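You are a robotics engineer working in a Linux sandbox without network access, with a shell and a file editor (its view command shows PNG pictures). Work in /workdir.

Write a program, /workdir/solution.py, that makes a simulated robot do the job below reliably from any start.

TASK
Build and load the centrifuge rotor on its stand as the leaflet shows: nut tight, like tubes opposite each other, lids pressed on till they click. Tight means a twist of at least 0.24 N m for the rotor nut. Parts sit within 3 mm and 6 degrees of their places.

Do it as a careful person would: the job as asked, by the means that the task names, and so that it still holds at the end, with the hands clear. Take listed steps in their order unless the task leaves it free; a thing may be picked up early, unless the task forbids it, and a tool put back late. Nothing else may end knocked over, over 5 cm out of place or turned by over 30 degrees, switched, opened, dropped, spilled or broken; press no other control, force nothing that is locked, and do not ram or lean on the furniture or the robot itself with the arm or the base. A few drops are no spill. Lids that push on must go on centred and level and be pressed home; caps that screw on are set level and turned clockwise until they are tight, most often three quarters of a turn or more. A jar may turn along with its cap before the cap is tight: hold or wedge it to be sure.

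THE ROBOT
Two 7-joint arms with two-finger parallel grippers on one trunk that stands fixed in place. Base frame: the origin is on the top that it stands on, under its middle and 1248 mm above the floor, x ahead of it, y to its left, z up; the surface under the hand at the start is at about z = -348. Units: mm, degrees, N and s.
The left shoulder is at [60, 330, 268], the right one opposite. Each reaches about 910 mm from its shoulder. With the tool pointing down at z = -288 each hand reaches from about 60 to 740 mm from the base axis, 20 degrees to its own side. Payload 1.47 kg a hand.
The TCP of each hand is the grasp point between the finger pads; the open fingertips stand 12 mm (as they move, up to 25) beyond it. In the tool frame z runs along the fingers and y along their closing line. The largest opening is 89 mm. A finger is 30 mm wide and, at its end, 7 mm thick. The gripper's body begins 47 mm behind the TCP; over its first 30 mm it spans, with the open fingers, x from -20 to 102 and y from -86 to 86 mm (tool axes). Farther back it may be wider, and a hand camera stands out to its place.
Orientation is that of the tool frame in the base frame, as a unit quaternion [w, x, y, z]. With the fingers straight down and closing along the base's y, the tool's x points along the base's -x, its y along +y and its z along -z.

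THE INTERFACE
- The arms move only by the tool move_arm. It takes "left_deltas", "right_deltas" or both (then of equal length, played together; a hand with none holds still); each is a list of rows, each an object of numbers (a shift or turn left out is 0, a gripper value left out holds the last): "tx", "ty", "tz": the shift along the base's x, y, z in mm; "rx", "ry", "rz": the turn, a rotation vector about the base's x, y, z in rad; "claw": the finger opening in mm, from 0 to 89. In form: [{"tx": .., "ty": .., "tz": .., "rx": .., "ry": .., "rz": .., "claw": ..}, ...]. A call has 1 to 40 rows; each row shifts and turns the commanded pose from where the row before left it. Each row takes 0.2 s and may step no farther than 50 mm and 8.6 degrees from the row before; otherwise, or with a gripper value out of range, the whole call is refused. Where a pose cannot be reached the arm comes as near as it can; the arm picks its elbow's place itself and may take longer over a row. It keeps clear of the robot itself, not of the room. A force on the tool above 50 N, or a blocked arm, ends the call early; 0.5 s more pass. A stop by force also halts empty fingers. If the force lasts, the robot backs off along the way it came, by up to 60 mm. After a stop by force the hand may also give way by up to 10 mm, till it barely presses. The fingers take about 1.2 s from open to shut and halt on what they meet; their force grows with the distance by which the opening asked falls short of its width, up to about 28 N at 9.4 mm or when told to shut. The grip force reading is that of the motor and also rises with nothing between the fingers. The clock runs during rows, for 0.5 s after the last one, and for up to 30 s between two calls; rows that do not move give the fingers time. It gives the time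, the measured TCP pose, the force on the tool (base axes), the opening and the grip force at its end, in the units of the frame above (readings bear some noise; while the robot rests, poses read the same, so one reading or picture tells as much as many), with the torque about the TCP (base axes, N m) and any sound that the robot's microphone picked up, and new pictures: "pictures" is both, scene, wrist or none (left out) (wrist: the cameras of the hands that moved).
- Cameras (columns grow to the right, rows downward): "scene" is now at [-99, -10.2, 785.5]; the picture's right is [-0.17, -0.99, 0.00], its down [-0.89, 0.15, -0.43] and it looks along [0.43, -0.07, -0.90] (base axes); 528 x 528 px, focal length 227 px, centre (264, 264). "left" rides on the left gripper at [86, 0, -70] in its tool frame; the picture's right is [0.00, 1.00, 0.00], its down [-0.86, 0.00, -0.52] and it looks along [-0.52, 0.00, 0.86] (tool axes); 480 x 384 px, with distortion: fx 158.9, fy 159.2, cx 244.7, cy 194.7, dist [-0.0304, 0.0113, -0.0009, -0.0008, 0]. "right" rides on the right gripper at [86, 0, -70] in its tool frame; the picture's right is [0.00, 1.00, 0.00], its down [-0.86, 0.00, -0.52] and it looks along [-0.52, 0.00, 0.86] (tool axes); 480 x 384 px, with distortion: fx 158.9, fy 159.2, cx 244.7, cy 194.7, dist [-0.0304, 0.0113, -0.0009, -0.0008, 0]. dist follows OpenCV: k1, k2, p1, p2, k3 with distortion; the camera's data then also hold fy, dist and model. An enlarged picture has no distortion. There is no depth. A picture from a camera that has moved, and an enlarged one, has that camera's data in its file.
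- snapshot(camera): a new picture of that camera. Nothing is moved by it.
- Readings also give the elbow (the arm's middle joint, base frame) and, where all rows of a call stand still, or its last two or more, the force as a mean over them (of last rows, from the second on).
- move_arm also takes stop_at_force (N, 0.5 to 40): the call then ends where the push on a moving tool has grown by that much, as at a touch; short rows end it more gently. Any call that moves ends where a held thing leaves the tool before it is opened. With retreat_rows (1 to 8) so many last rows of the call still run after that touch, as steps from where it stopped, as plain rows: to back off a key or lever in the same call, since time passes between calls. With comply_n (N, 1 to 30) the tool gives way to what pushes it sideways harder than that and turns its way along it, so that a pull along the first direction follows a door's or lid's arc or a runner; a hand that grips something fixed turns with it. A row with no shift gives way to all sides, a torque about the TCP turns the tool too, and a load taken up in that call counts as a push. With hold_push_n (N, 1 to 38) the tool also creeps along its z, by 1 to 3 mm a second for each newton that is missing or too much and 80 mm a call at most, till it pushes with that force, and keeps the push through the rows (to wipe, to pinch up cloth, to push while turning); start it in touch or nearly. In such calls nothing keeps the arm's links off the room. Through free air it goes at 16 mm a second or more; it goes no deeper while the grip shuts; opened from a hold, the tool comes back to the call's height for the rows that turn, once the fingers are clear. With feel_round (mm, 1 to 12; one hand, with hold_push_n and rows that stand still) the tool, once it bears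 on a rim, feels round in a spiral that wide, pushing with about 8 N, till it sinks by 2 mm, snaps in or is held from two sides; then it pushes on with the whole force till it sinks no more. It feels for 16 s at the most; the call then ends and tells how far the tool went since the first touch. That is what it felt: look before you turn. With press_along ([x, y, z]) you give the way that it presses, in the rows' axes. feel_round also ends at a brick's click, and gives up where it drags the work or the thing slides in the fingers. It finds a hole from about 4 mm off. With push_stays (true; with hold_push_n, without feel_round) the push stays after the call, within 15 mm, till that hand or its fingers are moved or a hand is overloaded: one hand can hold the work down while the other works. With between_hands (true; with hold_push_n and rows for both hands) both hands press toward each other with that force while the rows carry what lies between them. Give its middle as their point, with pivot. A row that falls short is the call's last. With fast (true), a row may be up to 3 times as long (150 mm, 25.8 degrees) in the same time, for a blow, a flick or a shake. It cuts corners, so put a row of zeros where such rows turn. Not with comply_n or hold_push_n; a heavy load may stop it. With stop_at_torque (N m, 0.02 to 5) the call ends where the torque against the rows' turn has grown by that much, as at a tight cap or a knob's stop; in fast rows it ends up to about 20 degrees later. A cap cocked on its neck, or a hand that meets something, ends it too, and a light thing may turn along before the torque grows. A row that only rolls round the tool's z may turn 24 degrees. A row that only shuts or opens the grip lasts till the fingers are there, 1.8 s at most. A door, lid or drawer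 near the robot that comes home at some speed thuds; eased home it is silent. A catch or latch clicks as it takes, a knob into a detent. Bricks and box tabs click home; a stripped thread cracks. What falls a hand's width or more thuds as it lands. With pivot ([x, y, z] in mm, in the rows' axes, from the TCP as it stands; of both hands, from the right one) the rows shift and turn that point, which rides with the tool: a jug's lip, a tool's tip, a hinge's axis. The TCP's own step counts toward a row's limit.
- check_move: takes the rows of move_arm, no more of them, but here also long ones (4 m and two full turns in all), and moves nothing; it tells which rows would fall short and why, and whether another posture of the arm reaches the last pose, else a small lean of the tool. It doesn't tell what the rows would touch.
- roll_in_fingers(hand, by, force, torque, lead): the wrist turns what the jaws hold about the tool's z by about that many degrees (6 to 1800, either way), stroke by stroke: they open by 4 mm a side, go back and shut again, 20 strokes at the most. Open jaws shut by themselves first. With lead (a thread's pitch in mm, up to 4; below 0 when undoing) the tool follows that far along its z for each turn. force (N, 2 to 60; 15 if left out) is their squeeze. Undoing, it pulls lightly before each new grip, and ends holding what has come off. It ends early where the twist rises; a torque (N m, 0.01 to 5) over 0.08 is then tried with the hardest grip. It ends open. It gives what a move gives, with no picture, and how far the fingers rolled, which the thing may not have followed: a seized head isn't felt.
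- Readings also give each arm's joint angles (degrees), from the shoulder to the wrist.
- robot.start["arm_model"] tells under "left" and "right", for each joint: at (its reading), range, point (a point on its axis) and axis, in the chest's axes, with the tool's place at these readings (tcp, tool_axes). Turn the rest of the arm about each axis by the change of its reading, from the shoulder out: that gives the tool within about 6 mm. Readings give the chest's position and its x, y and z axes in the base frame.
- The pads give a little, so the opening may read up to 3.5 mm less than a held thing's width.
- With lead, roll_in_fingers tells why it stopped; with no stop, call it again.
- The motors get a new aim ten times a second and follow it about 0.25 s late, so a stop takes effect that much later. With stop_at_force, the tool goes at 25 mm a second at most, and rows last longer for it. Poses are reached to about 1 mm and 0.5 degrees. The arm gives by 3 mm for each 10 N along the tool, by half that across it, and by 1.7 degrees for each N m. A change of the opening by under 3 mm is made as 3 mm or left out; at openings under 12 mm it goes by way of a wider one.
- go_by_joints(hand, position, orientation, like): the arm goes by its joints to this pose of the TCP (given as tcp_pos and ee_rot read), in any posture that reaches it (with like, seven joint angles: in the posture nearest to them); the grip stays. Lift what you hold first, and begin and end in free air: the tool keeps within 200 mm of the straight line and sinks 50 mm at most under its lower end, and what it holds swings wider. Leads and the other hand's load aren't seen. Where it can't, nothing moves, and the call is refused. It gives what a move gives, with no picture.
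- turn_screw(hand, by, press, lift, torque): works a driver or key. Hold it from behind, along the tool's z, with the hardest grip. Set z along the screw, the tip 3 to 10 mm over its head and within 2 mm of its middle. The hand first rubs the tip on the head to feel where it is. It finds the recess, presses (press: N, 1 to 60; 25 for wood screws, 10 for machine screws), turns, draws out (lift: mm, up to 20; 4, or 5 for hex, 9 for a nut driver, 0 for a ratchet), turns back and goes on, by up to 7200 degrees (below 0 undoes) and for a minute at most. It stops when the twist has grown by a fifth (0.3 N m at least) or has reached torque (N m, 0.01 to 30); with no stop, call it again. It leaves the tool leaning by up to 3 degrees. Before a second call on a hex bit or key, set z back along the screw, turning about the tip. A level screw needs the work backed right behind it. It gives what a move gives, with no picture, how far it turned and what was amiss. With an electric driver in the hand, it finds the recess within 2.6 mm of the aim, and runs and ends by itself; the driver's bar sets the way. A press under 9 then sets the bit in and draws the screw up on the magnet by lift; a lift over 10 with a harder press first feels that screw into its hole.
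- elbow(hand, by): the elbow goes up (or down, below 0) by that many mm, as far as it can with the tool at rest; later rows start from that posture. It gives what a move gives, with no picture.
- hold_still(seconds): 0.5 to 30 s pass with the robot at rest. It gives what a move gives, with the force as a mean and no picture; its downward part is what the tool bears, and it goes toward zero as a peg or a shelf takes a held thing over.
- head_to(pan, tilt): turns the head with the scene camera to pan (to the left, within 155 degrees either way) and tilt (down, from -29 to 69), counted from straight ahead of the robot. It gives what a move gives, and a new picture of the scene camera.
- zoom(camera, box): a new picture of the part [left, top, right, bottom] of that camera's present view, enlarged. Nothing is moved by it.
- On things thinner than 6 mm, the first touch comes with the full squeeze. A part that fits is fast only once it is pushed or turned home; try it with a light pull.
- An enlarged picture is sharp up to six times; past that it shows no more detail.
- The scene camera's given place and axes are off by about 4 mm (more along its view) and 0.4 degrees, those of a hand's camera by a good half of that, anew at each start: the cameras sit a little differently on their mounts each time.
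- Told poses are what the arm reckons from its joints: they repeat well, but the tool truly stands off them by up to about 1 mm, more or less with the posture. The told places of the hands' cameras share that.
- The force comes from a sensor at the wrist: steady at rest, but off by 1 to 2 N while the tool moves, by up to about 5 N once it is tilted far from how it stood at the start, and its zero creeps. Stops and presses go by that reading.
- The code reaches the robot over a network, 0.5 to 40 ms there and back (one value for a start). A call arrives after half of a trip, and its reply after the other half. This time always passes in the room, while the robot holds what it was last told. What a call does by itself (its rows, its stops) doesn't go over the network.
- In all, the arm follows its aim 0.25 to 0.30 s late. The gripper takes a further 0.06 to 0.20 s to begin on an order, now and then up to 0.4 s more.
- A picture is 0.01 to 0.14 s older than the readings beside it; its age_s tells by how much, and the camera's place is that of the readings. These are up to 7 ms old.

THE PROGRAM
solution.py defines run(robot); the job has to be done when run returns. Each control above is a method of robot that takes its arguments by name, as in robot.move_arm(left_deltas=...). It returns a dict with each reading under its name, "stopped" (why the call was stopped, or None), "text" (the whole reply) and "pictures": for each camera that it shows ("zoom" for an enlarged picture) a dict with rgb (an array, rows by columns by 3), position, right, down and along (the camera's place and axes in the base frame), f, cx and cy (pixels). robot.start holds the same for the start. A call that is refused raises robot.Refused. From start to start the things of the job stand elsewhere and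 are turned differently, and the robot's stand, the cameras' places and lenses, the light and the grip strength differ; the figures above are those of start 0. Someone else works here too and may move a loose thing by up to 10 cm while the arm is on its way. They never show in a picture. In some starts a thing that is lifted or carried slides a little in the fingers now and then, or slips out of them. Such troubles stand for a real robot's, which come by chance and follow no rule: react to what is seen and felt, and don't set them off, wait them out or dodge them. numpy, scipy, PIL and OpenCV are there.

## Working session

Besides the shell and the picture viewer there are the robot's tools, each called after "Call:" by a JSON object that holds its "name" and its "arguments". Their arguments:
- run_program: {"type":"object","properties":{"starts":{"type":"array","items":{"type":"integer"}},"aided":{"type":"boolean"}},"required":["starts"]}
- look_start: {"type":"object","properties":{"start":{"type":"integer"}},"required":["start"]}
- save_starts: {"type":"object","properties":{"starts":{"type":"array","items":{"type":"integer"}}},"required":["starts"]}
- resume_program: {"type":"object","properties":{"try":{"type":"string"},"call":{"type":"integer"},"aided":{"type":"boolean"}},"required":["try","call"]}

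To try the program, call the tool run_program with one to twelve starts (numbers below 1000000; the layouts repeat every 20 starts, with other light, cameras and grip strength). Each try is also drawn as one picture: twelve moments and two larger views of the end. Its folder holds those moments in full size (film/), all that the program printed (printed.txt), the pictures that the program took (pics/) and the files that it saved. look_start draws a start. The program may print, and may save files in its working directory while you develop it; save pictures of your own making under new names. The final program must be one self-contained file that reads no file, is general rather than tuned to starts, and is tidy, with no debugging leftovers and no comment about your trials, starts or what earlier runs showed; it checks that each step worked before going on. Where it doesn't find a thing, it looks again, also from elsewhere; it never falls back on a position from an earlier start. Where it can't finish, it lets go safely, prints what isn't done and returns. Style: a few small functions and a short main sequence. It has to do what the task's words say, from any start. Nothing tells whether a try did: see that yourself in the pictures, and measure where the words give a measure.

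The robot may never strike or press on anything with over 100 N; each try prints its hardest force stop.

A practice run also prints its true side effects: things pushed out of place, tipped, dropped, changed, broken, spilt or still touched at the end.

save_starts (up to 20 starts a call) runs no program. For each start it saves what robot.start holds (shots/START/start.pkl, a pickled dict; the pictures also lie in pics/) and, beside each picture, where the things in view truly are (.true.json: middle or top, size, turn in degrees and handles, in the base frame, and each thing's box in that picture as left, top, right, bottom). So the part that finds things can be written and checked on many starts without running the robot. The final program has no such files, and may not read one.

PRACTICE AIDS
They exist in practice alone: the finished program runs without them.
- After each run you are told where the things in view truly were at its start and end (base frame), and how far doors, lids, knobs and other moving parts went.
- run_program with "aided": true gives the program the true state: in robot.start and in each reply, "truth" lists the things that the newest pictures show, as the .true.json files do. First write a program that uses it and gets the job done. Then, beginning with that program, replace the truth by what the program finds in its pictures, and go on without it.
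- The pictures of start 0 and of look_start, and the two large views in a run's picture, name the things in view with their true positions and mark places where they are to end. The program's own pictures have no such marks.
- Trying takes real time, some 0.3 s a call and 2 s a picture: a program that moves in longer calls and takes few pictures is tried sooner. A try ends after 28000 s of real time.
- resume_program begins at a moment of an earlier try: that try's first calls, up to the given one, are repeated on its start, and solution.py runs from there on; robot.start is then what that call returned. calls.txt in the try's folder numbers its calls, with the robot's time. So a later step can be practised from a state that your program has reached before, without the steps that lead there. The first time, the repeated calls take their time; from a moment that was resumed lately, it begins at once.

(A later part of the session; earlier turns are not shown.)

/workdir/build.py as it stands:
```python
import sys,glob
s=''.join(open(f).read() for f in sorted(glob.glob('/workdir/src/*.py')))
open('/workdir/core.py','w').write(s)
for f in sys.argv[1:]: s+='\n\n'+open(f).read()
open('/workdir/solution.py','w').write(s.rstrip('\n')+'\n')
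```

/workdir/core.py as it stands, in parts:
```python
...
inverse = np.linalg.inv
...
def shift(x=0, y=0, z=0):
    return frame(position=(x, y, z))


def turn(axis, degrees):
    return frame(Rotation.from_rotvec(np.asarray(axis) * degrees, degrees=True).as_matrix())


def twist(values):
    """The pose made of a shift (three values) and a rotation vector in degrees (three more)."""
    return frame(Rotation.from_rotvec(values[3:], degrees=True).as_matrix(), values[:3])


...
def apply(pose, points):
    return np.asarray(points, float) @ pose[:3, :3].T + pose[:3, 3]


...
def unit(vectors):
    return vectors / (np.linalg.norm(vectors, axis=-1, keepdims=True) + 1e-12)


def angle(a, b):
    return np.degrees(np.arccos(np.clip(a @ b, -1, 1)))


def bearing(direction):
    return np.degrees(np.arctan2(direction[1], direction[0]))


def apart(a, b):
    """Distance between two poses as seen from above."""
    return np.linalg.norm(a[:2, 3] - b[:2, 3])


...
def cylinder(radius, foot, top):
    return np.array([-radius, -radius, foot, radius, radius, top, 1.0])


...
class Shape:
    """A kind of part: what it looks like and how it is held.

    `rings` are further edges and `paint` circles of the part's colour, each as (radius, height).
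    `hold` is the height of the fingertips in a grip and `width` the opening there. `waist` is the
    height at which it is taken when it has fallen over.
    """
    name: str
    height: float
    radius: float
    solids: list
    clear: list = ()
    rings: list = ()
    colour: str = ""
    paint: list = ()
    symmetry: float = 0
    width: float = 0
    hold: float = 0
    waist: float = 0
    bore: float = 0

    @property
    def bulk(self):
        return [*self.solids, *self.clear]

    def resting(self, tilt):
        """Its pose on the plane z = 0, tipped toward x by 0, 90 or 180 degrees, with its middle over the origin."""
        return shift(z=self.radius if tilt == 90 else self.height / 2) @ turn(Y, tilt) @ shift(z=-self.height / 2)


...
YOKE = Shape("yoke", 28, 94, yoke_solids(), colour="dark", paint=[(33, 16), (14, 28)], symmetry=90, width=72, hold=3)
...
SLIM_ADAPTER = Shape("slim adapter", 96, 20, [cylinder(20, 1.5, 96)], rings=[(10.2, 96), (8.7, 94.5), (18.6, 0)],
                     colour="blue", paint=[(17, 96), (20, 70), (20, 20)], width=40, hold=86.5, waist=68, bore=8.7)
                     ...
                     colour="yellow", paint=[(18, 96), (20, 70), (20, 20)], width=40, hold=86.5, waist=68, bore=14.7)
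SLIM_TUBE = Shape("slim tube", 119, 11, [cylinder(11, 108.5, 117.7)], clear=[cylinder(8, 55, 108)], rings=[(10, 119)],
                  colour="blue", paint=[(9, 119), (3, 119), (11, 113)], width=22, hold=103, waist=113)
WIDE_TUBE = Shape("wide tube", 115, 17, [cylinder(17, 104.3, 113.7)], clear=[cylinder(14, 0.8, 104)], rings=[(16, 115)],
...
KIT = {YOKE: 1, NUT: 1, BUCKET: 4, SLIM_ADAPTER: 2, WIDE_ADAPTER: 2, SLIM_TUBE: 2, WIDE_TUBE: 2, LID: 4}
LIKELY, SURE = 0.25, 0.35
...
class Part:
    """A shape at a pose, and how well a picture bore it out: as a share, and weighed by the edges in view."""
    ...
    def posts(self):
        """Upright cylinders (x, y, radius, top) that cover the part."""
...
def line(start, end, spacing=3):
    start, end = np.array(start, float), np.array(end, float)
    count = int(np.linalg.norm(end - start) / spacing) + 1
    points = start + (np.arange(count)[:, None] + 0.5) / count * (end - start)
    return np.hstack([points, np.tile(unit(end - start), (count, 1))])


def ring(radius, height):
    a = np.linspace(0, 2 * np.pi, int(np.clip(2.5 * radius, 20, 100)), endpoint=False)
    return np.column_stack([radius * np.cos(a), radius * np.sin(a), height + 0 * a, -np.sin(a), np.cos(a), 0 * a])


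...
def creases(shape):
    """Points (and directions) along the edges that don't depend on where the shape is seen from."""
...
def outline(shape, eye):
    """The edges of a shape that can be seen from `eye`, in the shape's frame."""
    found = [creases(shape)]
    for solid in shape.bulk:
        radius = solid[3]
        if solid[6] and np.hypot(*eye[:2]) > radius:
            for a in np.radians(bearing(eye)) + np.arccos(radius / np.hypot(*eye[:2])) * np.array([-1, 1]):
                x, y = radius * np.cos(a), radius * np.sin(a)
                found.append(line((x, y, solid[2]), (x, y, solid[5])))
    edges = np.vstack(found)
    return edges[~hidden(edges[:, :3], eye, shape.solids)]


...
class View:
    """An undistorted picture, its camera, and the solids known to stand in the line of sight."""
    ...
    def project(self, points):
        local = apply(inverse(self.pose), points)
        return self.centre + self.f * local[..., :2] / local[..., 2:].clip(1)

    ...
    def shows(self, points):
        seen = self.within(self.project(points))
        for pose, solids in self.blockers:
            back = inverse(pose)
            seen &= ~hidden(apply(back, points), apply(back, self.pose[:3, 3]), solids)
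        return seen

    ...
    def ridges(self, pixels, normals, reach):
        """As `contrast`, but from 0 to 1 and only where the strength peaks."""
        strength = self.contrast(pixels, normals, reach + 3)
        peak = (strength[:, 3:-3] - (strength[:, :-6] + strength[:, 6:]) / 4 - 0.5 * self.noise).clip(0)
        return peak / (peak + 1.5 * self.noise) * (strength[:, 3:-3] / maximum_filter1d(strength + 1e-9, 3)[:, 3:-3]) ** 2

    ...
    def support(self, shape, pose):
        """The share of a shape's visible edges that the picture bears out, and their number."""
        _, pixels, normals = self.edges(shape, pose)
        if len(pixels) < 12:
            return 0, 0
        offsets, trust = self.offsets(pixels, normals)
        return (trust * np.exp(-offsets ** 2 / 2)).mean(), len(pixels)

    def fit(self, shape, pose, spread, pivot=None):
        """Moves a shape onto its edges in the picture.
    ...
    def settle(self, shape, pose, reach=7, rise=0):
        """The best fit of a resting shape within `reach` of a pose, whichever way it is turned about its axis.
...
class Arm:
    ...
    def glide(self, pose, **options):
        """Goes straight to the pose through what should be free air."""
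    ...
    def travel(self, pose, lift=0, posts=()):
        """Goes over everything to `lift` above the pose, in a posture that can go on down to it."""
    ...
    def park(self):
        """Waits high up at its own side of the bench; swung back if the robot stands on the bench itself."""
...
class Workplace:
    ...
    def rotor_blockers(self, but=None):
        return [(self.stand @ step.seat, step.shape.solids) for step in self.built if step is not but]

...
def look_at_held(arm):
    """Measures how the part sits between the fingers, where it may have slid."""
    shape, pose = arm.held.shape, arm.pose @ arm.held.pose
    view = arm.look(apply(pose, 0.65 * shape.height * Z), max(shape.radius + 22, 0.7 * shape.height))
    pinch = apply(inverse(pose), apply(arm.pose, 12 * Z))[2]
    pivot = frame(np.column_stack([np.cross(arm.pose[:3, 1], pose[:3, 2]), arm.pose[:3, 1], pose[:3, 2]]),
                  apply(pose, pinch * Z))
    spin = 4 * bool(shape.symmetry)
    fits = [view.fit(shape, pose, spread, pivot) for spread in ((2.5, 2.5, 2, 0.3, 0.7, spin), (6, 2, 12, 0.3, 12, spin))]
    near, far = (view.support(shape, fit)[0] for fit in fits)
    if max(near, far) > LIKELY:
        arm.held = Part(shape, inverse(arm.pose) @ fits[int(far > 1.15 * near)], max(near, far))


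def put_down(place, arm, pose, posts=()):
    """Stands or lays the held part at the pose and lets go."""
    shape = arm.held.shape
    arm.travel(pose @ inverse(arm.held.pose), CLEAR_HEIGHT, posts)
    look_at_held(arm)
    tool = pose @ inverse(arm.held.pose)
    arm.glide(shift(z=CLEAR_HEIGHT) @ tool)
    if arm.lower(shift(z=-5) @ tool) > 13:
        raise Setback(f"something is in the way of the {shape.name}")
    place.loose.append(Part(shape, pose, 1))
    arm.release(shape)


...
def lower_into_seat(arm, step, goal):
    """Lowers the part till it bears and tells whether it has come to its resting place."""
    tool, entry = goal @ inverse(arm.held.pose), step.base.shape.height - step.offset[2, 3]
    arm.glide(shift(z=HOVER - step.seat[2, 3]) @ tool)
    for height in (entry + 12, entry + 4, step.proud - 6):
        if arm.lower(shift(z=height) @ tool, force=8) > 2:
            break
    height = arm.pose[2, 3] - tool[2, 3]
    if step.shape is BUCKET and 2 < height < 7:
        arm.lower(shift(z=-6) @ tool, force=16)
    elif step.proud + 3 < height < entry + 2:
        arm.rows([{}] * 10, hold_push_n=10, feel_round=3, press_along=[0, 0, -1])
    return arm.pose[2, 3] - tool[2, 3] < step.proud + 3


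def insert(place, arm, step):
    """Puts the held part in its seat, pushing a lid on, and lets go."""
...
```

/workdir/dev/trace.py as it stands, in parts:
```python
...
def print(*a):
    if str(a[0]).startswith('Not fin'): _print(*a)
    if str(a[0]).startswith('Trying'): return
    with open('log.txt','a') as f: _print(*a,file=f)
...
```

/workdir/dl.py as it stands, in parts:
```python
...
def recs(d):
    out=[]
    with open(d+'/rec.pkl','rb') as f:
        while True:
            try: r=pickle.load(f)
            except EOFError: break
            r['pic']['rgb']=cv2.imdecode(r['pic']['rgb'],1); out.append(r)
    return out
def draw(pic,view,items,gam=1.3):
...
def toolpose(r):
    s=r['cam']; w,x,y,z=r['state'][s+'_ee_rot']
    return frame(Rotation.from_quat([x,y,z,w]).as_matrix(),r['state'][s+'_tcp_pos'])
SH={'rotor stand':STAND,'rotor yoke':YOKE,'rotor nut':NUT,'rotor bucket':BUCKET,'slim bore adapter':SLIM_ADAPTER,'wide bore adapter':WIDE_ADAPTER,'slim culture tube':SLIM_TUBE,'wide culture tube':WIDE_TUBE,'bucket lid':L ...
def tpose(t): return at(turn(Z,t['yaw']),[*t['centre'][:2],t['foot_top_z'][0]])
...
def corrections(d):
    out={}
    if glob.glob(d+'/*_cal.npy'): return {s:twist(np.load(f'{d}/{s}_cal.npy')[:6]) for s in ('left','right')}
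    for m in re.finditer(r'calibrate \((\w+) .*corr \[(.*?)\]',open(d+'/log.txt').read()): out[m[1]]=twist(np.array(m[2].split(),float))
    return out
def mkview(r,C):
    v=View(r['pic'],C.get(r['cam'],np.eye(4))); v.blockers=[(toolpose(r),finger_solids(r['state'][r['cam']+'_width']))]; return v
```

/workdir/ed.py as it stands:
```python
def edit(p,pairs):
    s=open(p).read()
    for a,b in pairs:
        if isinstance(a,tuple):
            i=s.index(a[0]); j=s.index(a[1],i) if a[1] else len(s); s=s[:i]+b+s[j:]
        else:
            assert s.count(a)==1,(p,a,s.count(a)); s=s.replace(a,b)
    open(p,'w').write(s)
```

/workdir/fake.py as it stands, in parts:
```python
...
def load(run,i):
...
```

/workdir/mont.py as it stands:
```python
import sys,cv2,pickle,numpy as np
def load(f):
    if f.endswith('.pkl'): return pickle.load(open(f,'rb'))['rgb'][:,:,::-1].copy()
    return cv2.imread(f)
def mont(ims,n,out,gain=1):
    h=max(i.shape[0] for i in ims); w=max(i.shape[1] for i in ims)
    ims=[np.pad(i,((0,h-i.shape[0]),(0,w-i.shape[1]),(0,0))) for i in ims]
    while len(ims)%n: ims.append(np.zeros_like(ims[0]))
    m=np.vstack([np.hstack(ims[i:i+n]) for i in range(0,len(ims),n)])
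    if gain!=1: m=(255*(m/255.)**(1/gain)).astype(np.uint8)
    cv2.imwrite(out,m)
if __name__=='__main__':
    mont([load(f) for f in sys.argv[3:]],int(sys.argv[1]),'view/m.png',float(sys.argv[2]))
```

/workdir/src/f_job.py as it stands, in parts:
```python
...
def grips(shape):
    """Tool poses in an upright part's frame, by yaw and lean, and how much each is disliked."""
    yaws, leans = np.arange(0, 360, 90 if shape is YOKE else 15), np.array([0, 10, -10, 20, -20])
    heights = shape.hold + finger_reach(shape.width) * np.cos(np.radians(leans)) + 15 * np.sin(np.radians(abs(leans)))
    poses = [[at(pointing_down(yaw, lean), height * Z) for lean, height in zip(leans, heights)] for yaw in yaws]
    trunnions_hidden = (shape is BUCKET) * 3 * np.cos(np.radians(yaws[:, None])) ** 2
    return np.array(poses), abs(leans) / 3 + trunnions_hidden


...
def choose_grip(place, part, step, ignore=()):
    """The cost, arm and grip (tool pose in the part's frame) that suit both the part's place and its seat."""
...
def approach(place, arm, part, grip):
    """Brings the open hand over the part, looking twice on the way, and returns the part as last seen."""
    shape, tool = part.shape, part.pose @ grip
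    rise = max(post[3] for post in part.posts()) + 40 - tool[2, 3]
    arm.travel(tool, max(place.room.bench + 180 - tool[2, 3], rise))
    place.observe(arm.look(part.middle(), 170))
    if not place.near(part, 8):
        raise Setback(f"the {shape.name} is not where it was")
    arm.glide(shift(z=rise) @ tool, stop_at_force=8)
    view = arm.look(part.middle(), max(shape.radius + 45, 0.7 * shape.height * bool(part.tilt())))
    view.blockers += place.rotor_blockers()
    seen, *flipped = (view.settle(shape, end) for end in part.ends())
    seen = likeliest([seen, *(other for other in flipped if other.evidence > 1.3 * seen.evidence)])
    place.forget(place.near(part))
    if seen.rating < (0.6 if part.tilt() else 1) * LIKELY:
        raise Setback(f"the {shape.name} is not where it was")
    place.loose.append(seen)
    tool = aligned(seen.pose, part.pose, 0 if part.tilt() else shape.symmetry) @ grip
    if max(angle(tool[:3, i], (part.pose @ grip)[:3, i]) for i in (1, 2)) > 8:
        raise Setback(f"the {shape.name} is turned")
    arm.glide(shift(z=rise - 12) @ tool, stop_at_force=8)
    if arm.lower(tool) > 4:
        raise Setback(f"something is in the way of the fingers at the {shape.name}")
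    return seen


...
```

```bash
cd /workdir && export OMP_NUM_THREADS=1 OPENBLAS_NUM_THREADS=1 && cat > /tmp/a.py <<'E'
import sys; sys.path.insert(0,'/workdir')
from dl import *
H=pickle.load(open('held.pkl','rb')); names={s.name:s for s in KIT}; TN={v.name:k for k,v in SH.items()}
from collections import defaultdict
rows=defaultdict(list)
for h in H:
    r=h['r']; T=toolpose(r); sh=names[h['name']]; P=T@h['fit']; mid=apply(P,sh.height/2*Z)
    c=[t for t in r['truth'] or [] if t['name']==TN[sh.name]]
    t=min(c,key=lambda t:np.linalg.norm(t['centre']-mid)) if c else None
    if t is None or np.linalg.norm(t['centre']-mid)>40: rows[sh.name].append(None); continue
    e=T[:3,:3].T@(mid-t['centre']); tilt=angle(P[:3,2],Z)
    d=inverse(h['prior'])@h['fit']
    rows[sh.name].append((e,tilt-t['tilt']))
    if abs(tilt-t['tilt'])>1.8 or np.abs(e).max()>3.3: print(h['d'][5:],r['n'],sh.name,'err',e,'tilt fit %.1f true %d'%(tilt,t['tilt']),'r',h['rating'])
for k,v in rows.items():
    w=[x for x in v if x]; E=np.array([x[0] for x in w]); print(k,len(v),len(w),np.median(E,0),1.5*np.median(np.abs(E-np.median(E,0)),0))
ims=[]
for nm in ('slim tube','wide tube'):
  sel=[h for h in H if h['name']==nm][::9][:4]
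  for h in sel:
    r=h['r']; ims.append(draw(r['pic'],mkview(r,h['C']),[(names[nm],toolpose(r)@h['fit'])])[:,120:360]); ims[-1]=cv2.resize(ims[-1],None,fx=1.5,fy=1.5)
cv2.imwrite('view/m.png',np.vstack([np.hstack(ims[:4]),np.hstack(ims[4:8])]))
E
python3 /tmp/a.py
```

```text
024_start3 531 slim tube err [-3.82  1.57  1.19] tilt fit 3.0 true 1 r 0.43
024_start3 542 slim tube err [-21.43  -0.87   2.19] tilt fit 5.7 true 23 r 0.28
024_start3 743 slim tube err [-1.07 -0.26  1.01] tilt fit 0.2 true 2 r 0.37
024_start3 1617 slim tube err [ 3.15  0.75 -2.  ] tilt fit 0.2 true 3 r 0.47
024_start3 1769 slim tube err [-6.48  1.74  2.78] tilt fit 5.0 true 1 r 0.44
024_start3 1776 slim tube err [-7.05  2.06  2.64] tilt fit 0.1 true 5 r 0.44
024_start3 1787 slim tube err [-6.77  0.83  3.  ] tilt fit 7.7 true 14 r 0.39
024_start3 1800 slim tube err [-10.03  -0.52   4.02] tilt fit 0.3 true 9 r 0.4
024_start7 358 slim adapter err [-1.29  4.64 -0.01] tilt fit 0.6 true 1 r 0.74
024_start7 421 wide adapter err [-1.64  4.06  0.14] tilt fit 0.3 true 0 r 0.78
024_start7 452 wide adapter err [-1.67  4.26 -0.04] tilt fit 0.1 true 0 r 0.79
024_start7 483 slim tube err [-1.64  4.36 -0.22] tilt fit 0.5 true 0 r 0.64
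024_start7 518 slim tube err [-3.57  1.41  0.58] tilt fit 0.4 true 0 r 0.62
024_start7 548 wide tube err [-1.99  4.13 -0.04] tilt fit 0.1 true 0 r 0.65
024_start7 579 wide tube err [-1.76  3.68 -0.16] tilt fit 0.3 true 0 r 0.62
024_start7 609 lid err [-2.95  3.44 -0.02] tilt fit 0.2 true 0 r 0.53
yoke 30 30 [-0.79  0.44  0.41] [0.74 0.89 0.64]
nut 23 23 [-0.76 -0.17 -0.13] [0.73 1.01 0.7 ]
bucket 97 97 [-0.61 -0.04  0.33] [1.03 1.   0.54]
slim adapter 45 45 [-0.22  0.16  0.22] [0.73 0.79 0.54]
wide adapter 47 47 [-0.03  0.2   0.19] [0.78 0.68 0.59]
slim tube 77 76 [-0.18  0.39  0.23] [0.96 0.99 0.76]
wide tube 46 46 [-0.51  0.05  0.28] [1.13 0.73 0.65]
lid 82 26 [-0.01 -0.02 -0.04] [0.53 0.83 0.56]
```

View /workdir/view/m.png

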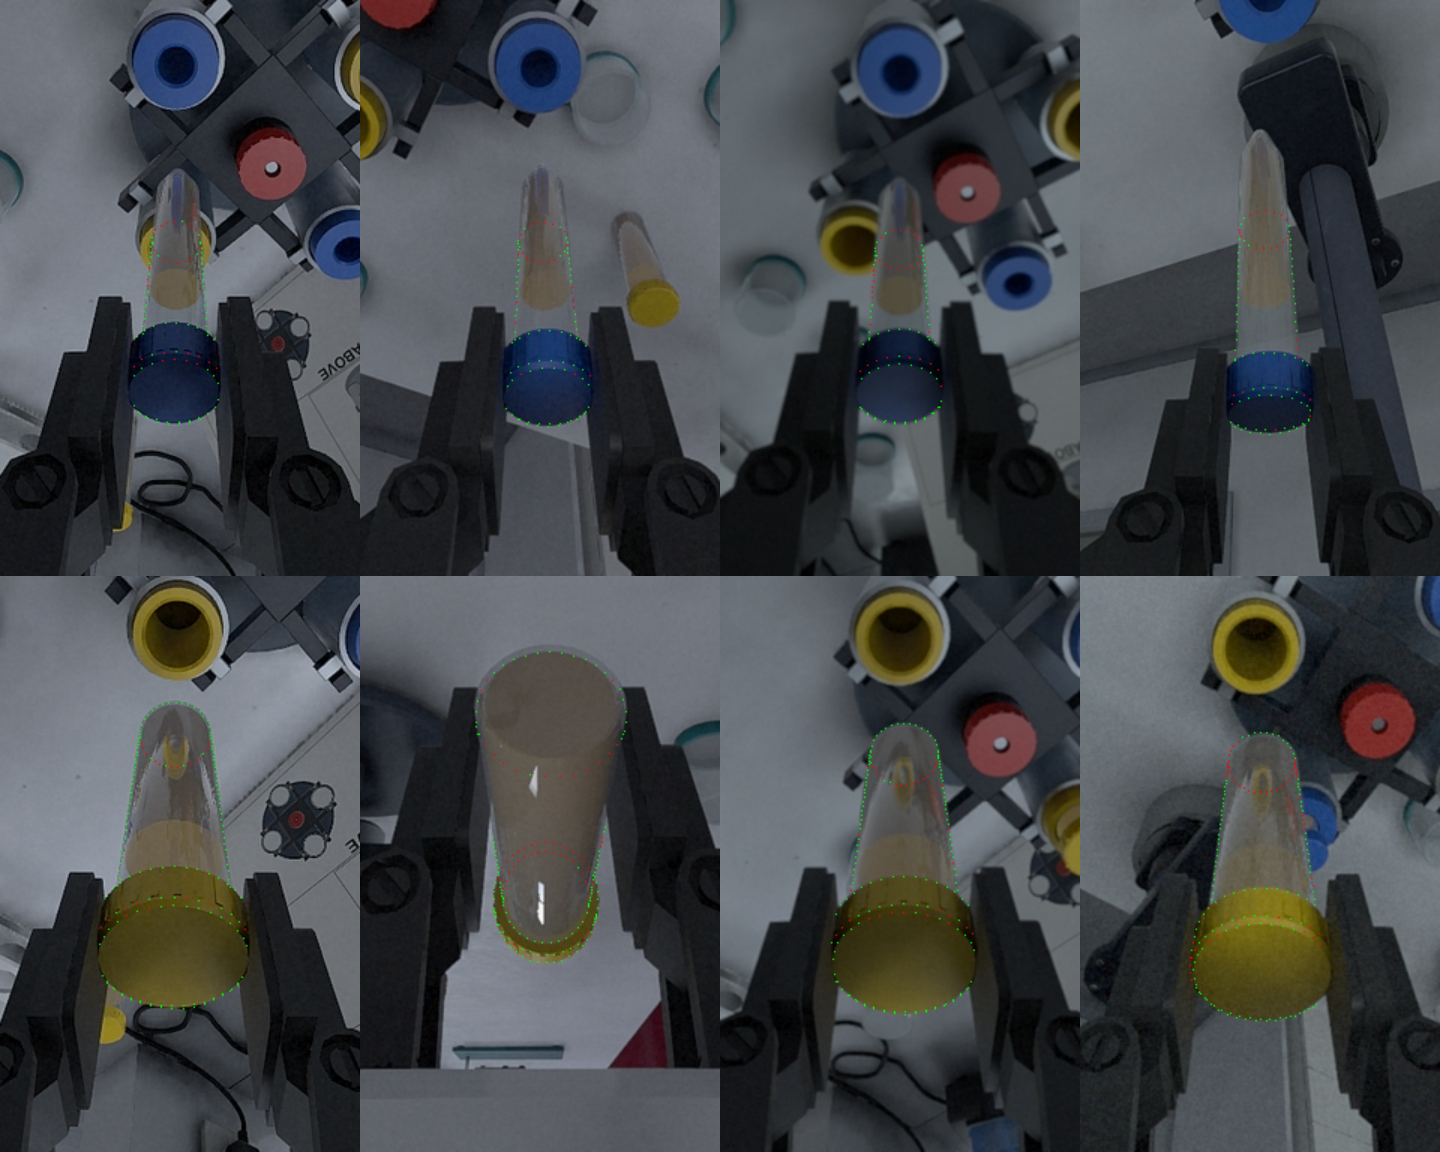

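```bash
cd /workdir && export OMP_NUM_THREADS=1 OPENBLAS_NUM_THREADS=1 && cat > /tmp/a.py <<'E'
import sys; sys.path.insert(0,'/workdir')
from dl import *
H=pickle.load(open('held.pkl','rb')); names={s.name:s for s in KIT}
def prof(v,P,e):
    pts=apply(P,e[:,:3]); ok=v.shows(pts); pts=pts[ok]; e=e[ok]
    if len(pts)<4: return 0
    px=v.project(pts); n=unit((v.project(apply(P,e[:,:3]+.1*e[:,3:]))-px)[:,::-1]*[1,-1]); return v.ridges(px,n,1)[:,1].mean()
for nm,R in (('slim tube',7.2),('wide tube',13)):
  sel=[h for h in H if h['name']==nm and 'start3' not in h['d']]
  V=[(mkview(h['r'],h['C']),toolpose(h['r'])@h['fit']) for h in sel]
  hs=np.arange(50,100,1.)
  print(nm,'liquid',[int(hs[np.argmax([prof(v,P,ring(R,z)) for z in hs])]) for v,P in V])
  best=max((np.mean([prof(v,P,ring(r,z)) for v,P in V]),r,z) for r in R+np.arange(-1,1.1,.25) for z in np.arange(60,95,.5)); print(best)
sel=[h for h in H if h['name']=='slim tube' and 'start3' not in h['d']]
V=[(mkview(h['r'],h['C']),toolpose(h['r'])@h['fit']) for h in sel]
def cone(v,P,r0,z0,r1,z1):
    eye=apply(inverse(P),v.pose[:3,3]); lv=r0+(r1-r0)*(eye[2]-z0)/(z1-z0); d=np.hypot(*eye[:2])
    if d<=abs(lv): return 0
    return prof(v,P,np.vstack([line((r0*np.cos(a),r0*np.sin(a),z0),(r1*np.cos(a),r1*np.sin(a),z1),1.5) for a in np.radians(bearing(eye))+np.arccos(lv/d)*np.array([-1,1])]))
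print(sorted([(round(np.mean([cone(v,P,r0,0,8,z1) for v,P in V]),3),r0,z1) for r0 in (1,1.5,2,2.5,3,3.5,4) for z1 in (14,16,18,20,22,24,26)])[-6:])
for z in (25,45,65,85): print(z,[(r,round(np.mean([cone(v,P,r,z,r+.001,z+20) for v,P in V]),2)) for r in (7,7.5,8,8.5)])
print([(r,z,round(np.mean([prof(v,P,ring(r,z)) for v,P in V]),2)) for r,z in ((2,0),(2.5,0),(3,0),(8,18),(8,20),(8,22),(8,108))])
E
python3 /tmp/a.py | sed 's/np.float[0-9]*//g'
```

```text
slim tube liquid [81, 81, 81, 81, 81, 81, 80, 81, 81, 81, 81, 81, 81, 81, 81, 81, 81, 81, 81, 81, 81, 81, 80, 81, 81, 81, 81, 81, 81, 81, 81, 81, 81, 81, 81, 81, 81, 80, 81, 81]
((0.6157238), (7.2), (81.0))
wide tube liquid [81, 80, 80, 81, 81, 80, 80, 80, 81, 99, 59, 80, 80, 81, 80, 80, 80, 80, 80, 81, 80, 80, 81, 80, 80, 80, 80, 99, 98, 81, 72, 63, 80, 80, 90, 81, 80, 80, 80, 81, 80, 81, 80, 81]
((0.37200135), (13.0), (80.5))
[((0.504), 2.5, 14), ((0.511), 2.5, 18), ((0.52), 3.5, 18), ((0.53), 2.5, 16), ((0.532), 3, 16), ((0.533), 3, 18)]
25 [(7, (0.3)), (7.5, (0.37)), (8, (0.52)), (8.5, (0.48))]
45 [(7, (0.23)), (7.5, (0.34)), (8, (0.55)), (8.5, (0.5))]
65 [(7, (0.48)), (7.5, (0.39)), (8, (0.48)), (8.5, (0.35))]
85 [(7, (0.27)), (7.5, (0.33)), (8, (0.39)), (8.5, (0.33))]
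[(2, 0, (0.3)), (2.5, 0, (0.35)), (3, 0, (0.36)), (8, 18, (0.39)), (8, 20, (0.32)), (8, 22, (0.28)), (8, 108, (0.12))]
```

```bash
cd /workdir && export OMP_NUM_THREADS=1 OPENBLAS_NUM_THREADS=1 && cp core.py core_old.py && python3 - <<'E'
from ed import edit
edit('src/a_geometry.py',[]) 
edit('src/b_view.py',[
('''    `rings` are further edges and `paint` circles of the part's colour, each as (radius, height).
''','''    `rings` are further edges, `cones` pairs of circles that bound a cone and `paint` circles of the
    part's colour; each circle is given as (radius, height).
'''),
('''    rings: list = ()
''','''    rings: list = ()
    cones: list = ()
'''),
('''clear=[cylinder(8, 55, 108)], rings=[(10, 119)],
                  colour="blue", paint''','''clear=[cylinder(8, 17, 108)],
                  rings=[(10, 119), (7.2, 81)], cones=[((3, 0), (8, 17))],
                  colour="blue", paint'''),
(('    found = [creases(shape)]','    edges = np.vstack(found)'),'''    found, distance = [creases(shape)], np.hypot(*eye[:2])
    cylinders = [((solid[3], solid[2]), (solid[3], solid[5])) for solid in shape.bulk if solid[6]]
    for (r0, z0), (r1, z1) in [*cylinders, *shape.cones]:
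        radius = r0 + (r1 - r0) * (eye[2] - z0) / (z1 - z0)
        if distance > abs(radius):
            for a in np.radians(bearing(eye)) + np.arccos(radius / distance) * np.array([-1, 1]):
                found.append(line((r0 * np.cos(a), r0 * np.sin(a), z0), (r1 * np.cos(a), r1 * np.sin(a), z1)))
'''),
])
edit('src/f_job.py',[
(('    spin = 4 * bool(shape.symmetry)','\n\ndef put_down'),'''    spin = 4 * bool(shape.symmetry)
    fits = [view.fit(shape, pose, (2.5, 2.5, 2, 0.3, 0.7, spin), pivot)]
    fits += [view.fit(shape, pivot @ turn(Y, swing) @ inverse(pivot) @ pose, (6, 2, 12, 0.3, 12, spin), pivot)
             for swing in (0, 20, -20)]
    shares = np.array([view.support(shape, fit)[0] for fit in fits]) / (1, 1.15, 1.3, 1.3)
    if shares.max() > LIKELY:
        arm.held = Part(shape, inverse(arm.pose) @ fits[shares.argmax()], shares.max())
'''),
('    elif step.proud + 3 < height < entry + 2:','    elif step.shape is not SLIM_TUBE and step.proud + 3 < height < entry + 2:'),
])
E
python3 build.py && cat > t_held.py <<'E'
import sys; sys.path.insert(0,'/workdir')
from dl import *
from types import SimpleNamespace as NS
import time
H=pickle.load(open('held.pkl','rb')); names={s.name:s for s in KIT}; TN={v.name:k for k,v in SH.items()}
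from collections import defaultdict
rat=defaultdict(list); t0=time.time()
for h in H:
    if sys.argv[1:] and h['name'] not in sys.argv[1:]: continue
    r=h['r']; T=toolpose(r); sh=names[h['name']]; v=mkview(r,h['C'])
    arm=NS(pose=T,held=Part(sh,h['prior']),look=lambda *a:v); look_at_held(arm); P=T@arm.held.pose; mid=apply(P,sh.height/2*Z)
    rat[sh.name].append((h['rating'],arm.held.rating))
    c=[t for t in r['truth'] or [] if t['name']==TN[sh.name]]
    t=min(c,key=lambda t:np.linalg.norm(t['centre']-mid)) if c else None
    if t is not None and np.linalg.norm(t['centre']-mid)>45: t=None
    d=arm.held.pose[:3,3]-h['fit'][:3,3]; tilt=angle(P[:3,2],Z)
    if np.abs(d).max()>1.6 or t and abs(tilt-t['tilt'])>1.8: print(h['d'][5:],r['n'],sh.name,'foot moved',d,'tilt %.1f'%tilt,'r %.2f -> %.2f'%(h['rating'],arm.held.rating),(t['tilt'],T[:3,:3].T@(mid-t['centre'])) if t else '')
for k,x in rat.items(): print(k,np.percentile(x,[0,10,50],axis=0).T.ravel())
print(time.time()-t0)
E
python3 t_held.py
```

```text
018_start17 531 slim tube foot moved [-3.35 -0.22 -0.5 ] tilt 0.5 r 0.51 -> 0.47 (2, array([-3.06, -0.03, -0.93]))
024_start3 531 slim tube foot moved [ 7.78 -0.84 -1.48] tilt 0.0 r 0.43 -> 0.45 (1, array([ 0.75,  1.01, -0.4 ]))
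024_start3 542 slim tube foot moved [ 5.82 -0.47  3.43] tilt 0.1 r 0.28 -> 0.00 (23, array([-21.62,  -1.36,   4.95]))
024_start3 555 slim tube foot moved [-12.67  -0.49 -12.09] tilt 15.1 r 0.26 -> 0.26 
024_start3 733 slim tube foot moved [1.88 0.15 0.31] tilt 3.7 r 0.48 -> 0.44 (3, array([-0.8 ,  0.64,  0.61]))
024_start3 889 slim tube foot moved [-2.   -0.1   0.58] tilt 1.0 r 0.54 -> 0.54 (2, array([-0.92,  0.53,  0.81]))
024_start3 1617 slim tube foot moved [-2.15 -0.24  1.44] tilt 0.6 r 0.47 -> 0.38 (3, array([ 1.41,  0.6 , -0.7 ]))
024_start3 1769 slim tube foot moved [11.83 -0.78 -3.28] tilt 0.4 r 0.44 -> 0.43 (1, array([0.25, 1.19, 0.13]))
024_start3 1776 slim tube foot moved [11.42 -0.75 -3.08] tilt 4.9 r 0.44 -> 0.38 (5, array([-0.63,  1.49,  0.16]))
024_start3 1787 slim tube foot moved [12.91  0.19 -4.98] tilt 13.4 r 0.39 -> 0.36 (14, array([ 0.47,  0.93, -0.43]))
024_start3 1800 slim tube foot moved [20.15  0.09 -7.69] tilt 9.8 r 0.40 -> 0.30 (9, array([ 0.43, -0.6 , -0.62]))
yoke [0.45 0.48 0.54 0.45 0.48 0.54]
nut [0.64 0.67 0.78 0.64 0.68 0.77]
bucket [0.48 0.58 0.66 0.48 0.57 0.66]
slim adapter [0.57 0.64 0.74 0.57 0.65 0.74]
wide adapter [0.62 0.67 0.74 0.62 0.67 0.74]
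slim tube [0.26 0.41 0.48 0.   0.42 0.54]
wide tube [0.48 0.51 0.6  0.45 0.5  0.59]
lid [0.36 0.43 0.55 0.36 0.43 0.55]
68.49963760375977
```

```bash
cd /workdir && export OMP_NUM_THREADS=1 OPENBLAS_NUM_THREADS=1 && cat > /tmp/a.py <<'E'
import sys; sys.path.insert(0,'/workdir')
from dl import *
from types import SimpleNamespace as NS
H=pickle.load(open('held.pkl','rb')); names={s.name:s for s in KIT}
ims=[]
for h in H:
    r=h['r']
    if (h['d'][5:],r['n']) not in (('018_start17',531),('024_start3',542),('024_start3',555),('024_start3',1617)): continue
    T=toolpose(r); sh=names[h['name']]; v=mkview(r,h['C']); fit=v.fit; got=[]
    def f(*a): p=fit(*a); got.append(p); return p
    v.fit=f
    arm=NS(pose=T,held=Part(sh,h['prior']),look=lambda *a:v); look_at_held(arm)
    print(r['n'],[(round(v.support(sh,p)[0],2),round(angle(p[:3,2],Z),1),(inverse(T)@p)[:3,3]) for p in got])
    k=np.argmax([v.support(sh,p)[0] for p in got])
    ims.append(cv2.resize(draw(r['pic'],v,[(sh,got[k])],1.8)[:,140:340],None,fx=1.8,fy=1.8))
cv2.imwrite('view/m.png',np.hstack(ims))
E
python3 /tmp/a.py | sed 's/np.float[0-9]*//g;s/array//g'
```

```text
531 [((0.47), (0.5), ([  2.43,  -1.01, 127.63])), ((0.52), (2.8), ([  6.02,  -0.84, 128.  ])), ((0.51), (2.4), ([  4.56,  -0.96, 128.71])), ((0.41), (12.5), ([-26.9 ,   0.29, 129.13]))]
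542 [((0.14), (0.2), ([ -8.28,   0.54, 129.53])), ((0.26), (12.5), ([-32.25,  -0.36, 126.21])), ((0.27), (23.0), ([ 38.35,   1.69, 118.92])), ((0.29), (15.6), ([-37.49,  -0.7 , 124.25]))]
555 [((0.22), (0.4), ([-13.72,  -0.72, 126.44])), ((0.25), (1.9), ([-24.32,  -1.64, 131.9 ])), ((0.22), (14.5), ([ 14.22,   0.25, 126.9 ])), ((0.34), (15.1), ([-39.03,  -1.95, 116.65]))]
1617 [((0.38), (0.6), ([ 41.98,  -0.17, 124.03])), ((0.44), (3.3), ([ 38.06,  -0.1 , 124.62])), ((0.24), (24.0), ([79.85,  0.69, 95.44])), ((0.35), (12.9), ([ 18.95,   0.62, 127.97]))]
```

View /workdir/view/m.png

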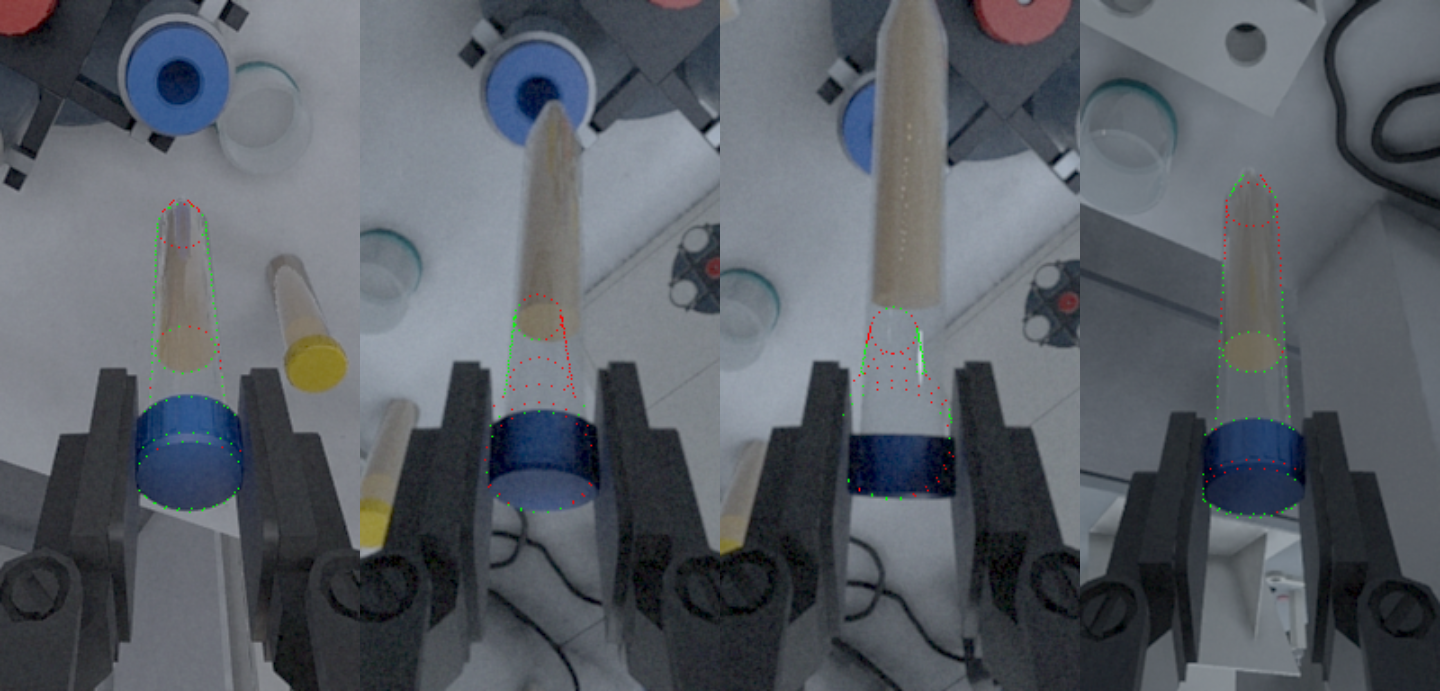

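```bash
cd /workdir && export OMP_NUM_THREADS=1 OPENBLAS_NUM_THREADS=1 && python3 - <<'E'
from ed import edit
edit('src/f_job.py',[
('''(6, 2, 12, 0.3, 12, spin), pivot)
             for swing in (0, 20, -20)]''','''(6, 2, 12, askew, 12, spin), pivot)
             for swing, askew in ((0, 0.3), (20, 2), (-20, 2))]'''),
('/ (1, 1.15, 1.3, 1.3)','/ (1, 1.07, 1.3, 1.3)')])
E
python3 build.py && python3 t_held.py
```

```text
024_start3 531 slim tube foot moved [ 7.78 -0.84 -1.48] tilt 0.0 r 0.43 -> 0.45 (1, array([ 0.75,  1.01, -0.4 ]))
024_start3 542 slim tube foot moved [50.44  4.06 -4.5 ] tilt 22.4 r 0.28 -> 0.33 (23, array([0.34, 0.89, 0.12]))
024_start3 555 slim tube foot moved [-15.43  -2.93  -6.26] tilt 13.4 r 0.26 -> 0.26 
024_start3 733 slim tube foot moved [1.88 0.15 0.31] tilt 3.7 r 0.48 -> 0.47 (3, array([-0.8 ,  0.64,  0.61]))
024_start3 743 slim tube foot moved [ 4.8  -0.53 -0.27] tilt 2.3 r 0.37 -> 0.40 (2, array([ 1.52, -0.68,  0.62]))
024_start3 889 slim tube foot moved [-2.   -0.1   0.58] tilt 1.0 r 0.54 -> 0.54 (2, array([-0.92,  0.53,  0.81]))
024_start3 1608 slim tube foot moved [-3.63 -0.29  0.86] tilt 2.3 r 0.52 -> 0.53 (2, array([-0.64, -0.08, -1.9 ]))
024_start3 1617 slim tube foot moved [-6.07 -0.17  2.03] tilt 3.3 r 0.47 -> 0.41 (3, array([ 0.14,  0.66, -0.97]))
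024_start3 1769 slim tube foot moved [11.83 -0.78 -3.28] tilt 0.4 r 0.44 -> 0.43 (1, array([0.25, 1.19, 0.13]))
024_start3 1776 slim tube foot moved [11.42 -0.75 -3.08] tilt 4.9 r 0.44 -> 0.41 (5, array([-0.63,  1.49,  0.16]))
024_start3 1787 slim tube foot moved [12.58  0.58 -5.5 ] tilt 12.9 r 0.39 -> 0.37 (14, array([ 0.67,  0.96, -1.12]))
024_start3 1800 slim tube foot moved [20.15  0.09 -7.69] tilt 9.8 r 0.40 -> 0.33 (9, array([ 0.43, -0.6 , -0.62]))
yoke [0.45 0.48 0.54 0.45 0.48 0.54]
nut [0.64 0.67 0.78 0.64 0.68 0.77]
bucket [0.48 0.58 0.66 0.48 0.57 0.66]
slim adapter [0.57 0.64 0.74 0.57 0.65 0.74]
wide adapter [0.62 0.67 0.74 0.62 0.67 0.74]
slim tube [0.26 0.41 0.48 0.26 0.42 0.54]
wide tube [0.48 0.51 0.6  0.46 0.5  0.59]
lid [0.36 0.43 0.55 0.36 0.43 0.55]
68.69024538993835
```

```bash
cd /workdir && export OMP_NUM_THREADS=1 OPENBLAS_NUM_THREADS=1 && cat > /tmp/a.py <<'E'
import sys; sys.path.insert(0,'/workdir')
from dl import *
import core_old as O
from collections import defaultdict
res=defaultdict(list)
for d in sorted(glob.glob('runs/018_*')+glob.glob('runs/024_*')):
    if d.endswith('24_start3'): continue
    C=corrections(d); txt=open(d+'/log.txt').read(); R=recs(d)
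    seat={int(m[1]):twist(np.array(m[2].split(),float)) for m in re.finditer(r'#(\d+) measure \( \w+ \[slim tube\].*?<slim tube \[(.*?)\]',txt)}
    for r in R:
        if r['cam']=='scene' or r['tag'] not in ('survey','approach','measure'): continue
        v=None
        if r['tag']=='measure':
            if r['n'] not in seat: continue
            P=seat[r['n']]; v=mkview(r,C); o=O.View(r['pic'],C[r['cam']]); v.blockers.append((P@shift(z=-5),SLIM_ADAPTER.solids)); o.blockers=v.blockers
            a=o.fit(O.SLIM_TUBE,P,(4,4,6,0,0,0)); b=v.fit(SLIM_TUBE,P,(4,4,6,0,0,0)); res['seat'].append((o.support(O.SLIM_TUBE,a)[0],v.support(SLIM_TUBE,b)[0],np.linalg.norm(a-b))); continue
        for t in r['truth'] or []:
            if t['name']!='slim culture tube' or t['tilt']>5 or t['centre'][2]%348>70: continue
            P=tpose(t); T=toolpose(r); near=apart(P,T)<30 and r['tag']=='approach'
            if not near and r['tag']!='survey': continue
            v=mkview(r,C)
            if not v.shows(apply(P,[[0,0,119]]))[0]: continue
            o=O.View(r['pic'],C[r['cam']]); o.blockers=v.blockers
            a=o.settle(O.SLIM_TUBE,P); b=v.settle(SLIM_TUBE,P); res[r['tag']].append((a.rating,b.rating,np.linalg.norm(a.pose-b.pose)))
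for k,x in res.items(): print(k,len(x)); print(np.percentile(x,[0,5,25,50,95,100],axis=0).T)
E
python3 /tmp/a.py
```

```text
survey 52
[[0.41 0.45 0.52 0.57 0.73 0.78]
 [0.36 0.38 0.46 0.51 0.73 0.78]
 [0.   0.   0.09 0.16 0.41 0.54]]
approach 84
[[0.39 0.43 0.48 0.5  0.58 0.61]
 [0.32 0.35 0.38 0.42 0.49 0.5 ]
 [0.02 0.04 0.07 0.11 0.32 0.38]]
seat 40
[[0.46 0.49 0.55 0.59 0.69 0.7 ]
 [0.46 0.5  0.55 0.59 0.69 0.7 ]
 [0.   0.   0.   0.   0.41 0.42]]
```

```bash
cd /workdir && export OMP_NUM_THREADS=1 OPENBLAS_NUM_THREADS=1 && python3 - <<'E'
from ed import edit
edit('src/f_job.py',[
('''    yaws, leans = np.arange(0, 360, 90 if shape is YOKE else 15), np.array([0, 10, -10, 20, -20])
''','''    yaws, leans = np.arange(0, 360, 90 if shape is YOKE else 15), np.array([0, 10, -10, 20, -20, 30, -30, 40, -40, 52])
'''),
('''    view.blockers += place.rotor_blockers()
    seen, *flipped''','''    view.blockers += place.rotor_blockers() + [(shift(x, y, top), [cylinder(r, -60, 0)]) for x, y, r, top in place.rack]
    seen, *flipped'''),
])
E
python3 build.py; cat > /tmp/a.py <<'E'
import sys,time; sys.path.insert(0,'/workdir')
from fake import *
rb,pl,steps=load('024_start2',1)
L,R=pl.arms; print(pl.room.edge)
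for st in (steps[1],steps[2]):
  for y in (-280,-400,-520):
    out=[]
    for x in (60,90,120,155,190):
        rb,pl,_=load('024_start2',1); L,R=pl.arms; L.park(); R.park(); pl.loose=[]
        part=Part(st.shape,shift(x,y,pl.room.bench),1); t0=time.time()
        cost,arm,grip=choose_grip(pl,part,st); tool=part.pose@grip; msg=''
        if np.isfinite(cost):
            try:
                rb.gap=99; rise = max(post[3] for post in part.posts()) + 40 - tool[2, 3]
                arm.travel(tool,max(pl.room.bench+180-tool[2,3],rise)); arm.glide(tool); msg='gap %.0f'%rb.gap
            except Setback as e: msg=str(e)[-40:]
        out.append(f'{x}: c{cost:.0f} {arm.side[0]} yaw{bearing(tool[:3,0]):.0f} lean{np.degrees(np.arcsin(tool[2,0])):.0f} {msg}')
    print(st.shape.name,y,' | '.join(out),'%.1fs'%(time.time()-t0))
E
python3 /tmp/a.py
```

```text
129.67072425863108
nut -280 60: cinf l yaw0 lean0  | 90: cinf l yaw0 lean0  | 120: cinf l yaw0 lean0  | 155: c58 r yaw-0 lean-30 gap 8 | 190: c48 r yaw-15 lean-20 gap 31 1.0s
nut -400 60: cinf l yaw0 lean0  | 90: cinf l yaw0 lean0  | 120: cinf l yaw0 lean0  | 155: c31 r yaw-0 lean-30 gap 8 | 190: c9 r yaw-30 lean-10 gap 17 1.1s
nut -520 60: cinf l yaw0 lean0  | 90: cinf l yaw0 lean0  | 120: cinf l yaw0 lean0  | 155: c18 r yaw-0 lean-30 gap 8 | 190: c8 r yaw-0 lean-20 gap 32 1.0s
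bucket -280 60: cinf l yaw0 lean0  | 90: cinf l yaw0 lean0  | 120: cinf l yaw0 lean0  | 155: c61 r yaw-0 lean-30 gap 8 | 190: c51 r yaw30 lean-10 gap 17 1.2s
bucket -400 60: cinf l yaw0 lean0  | 90: cinf l yaw0 lean0  | 120: cinf l yaw0 lean0  | 155: c28 r yaw-0 lean-40 gap 8 | 190: c11 r yaw-0 lean-20 gap 32 1.2s
bucket -520 60: cinf l yaw0 lean0  | 90: cinf l yaw0 lean0  | 120: cinf l yaw0 lean0  | 155: c21 r yaw-0 lean-30 gap 8 | 190: c10 r yaw-30 lean-10 gap 17 1.1s
```

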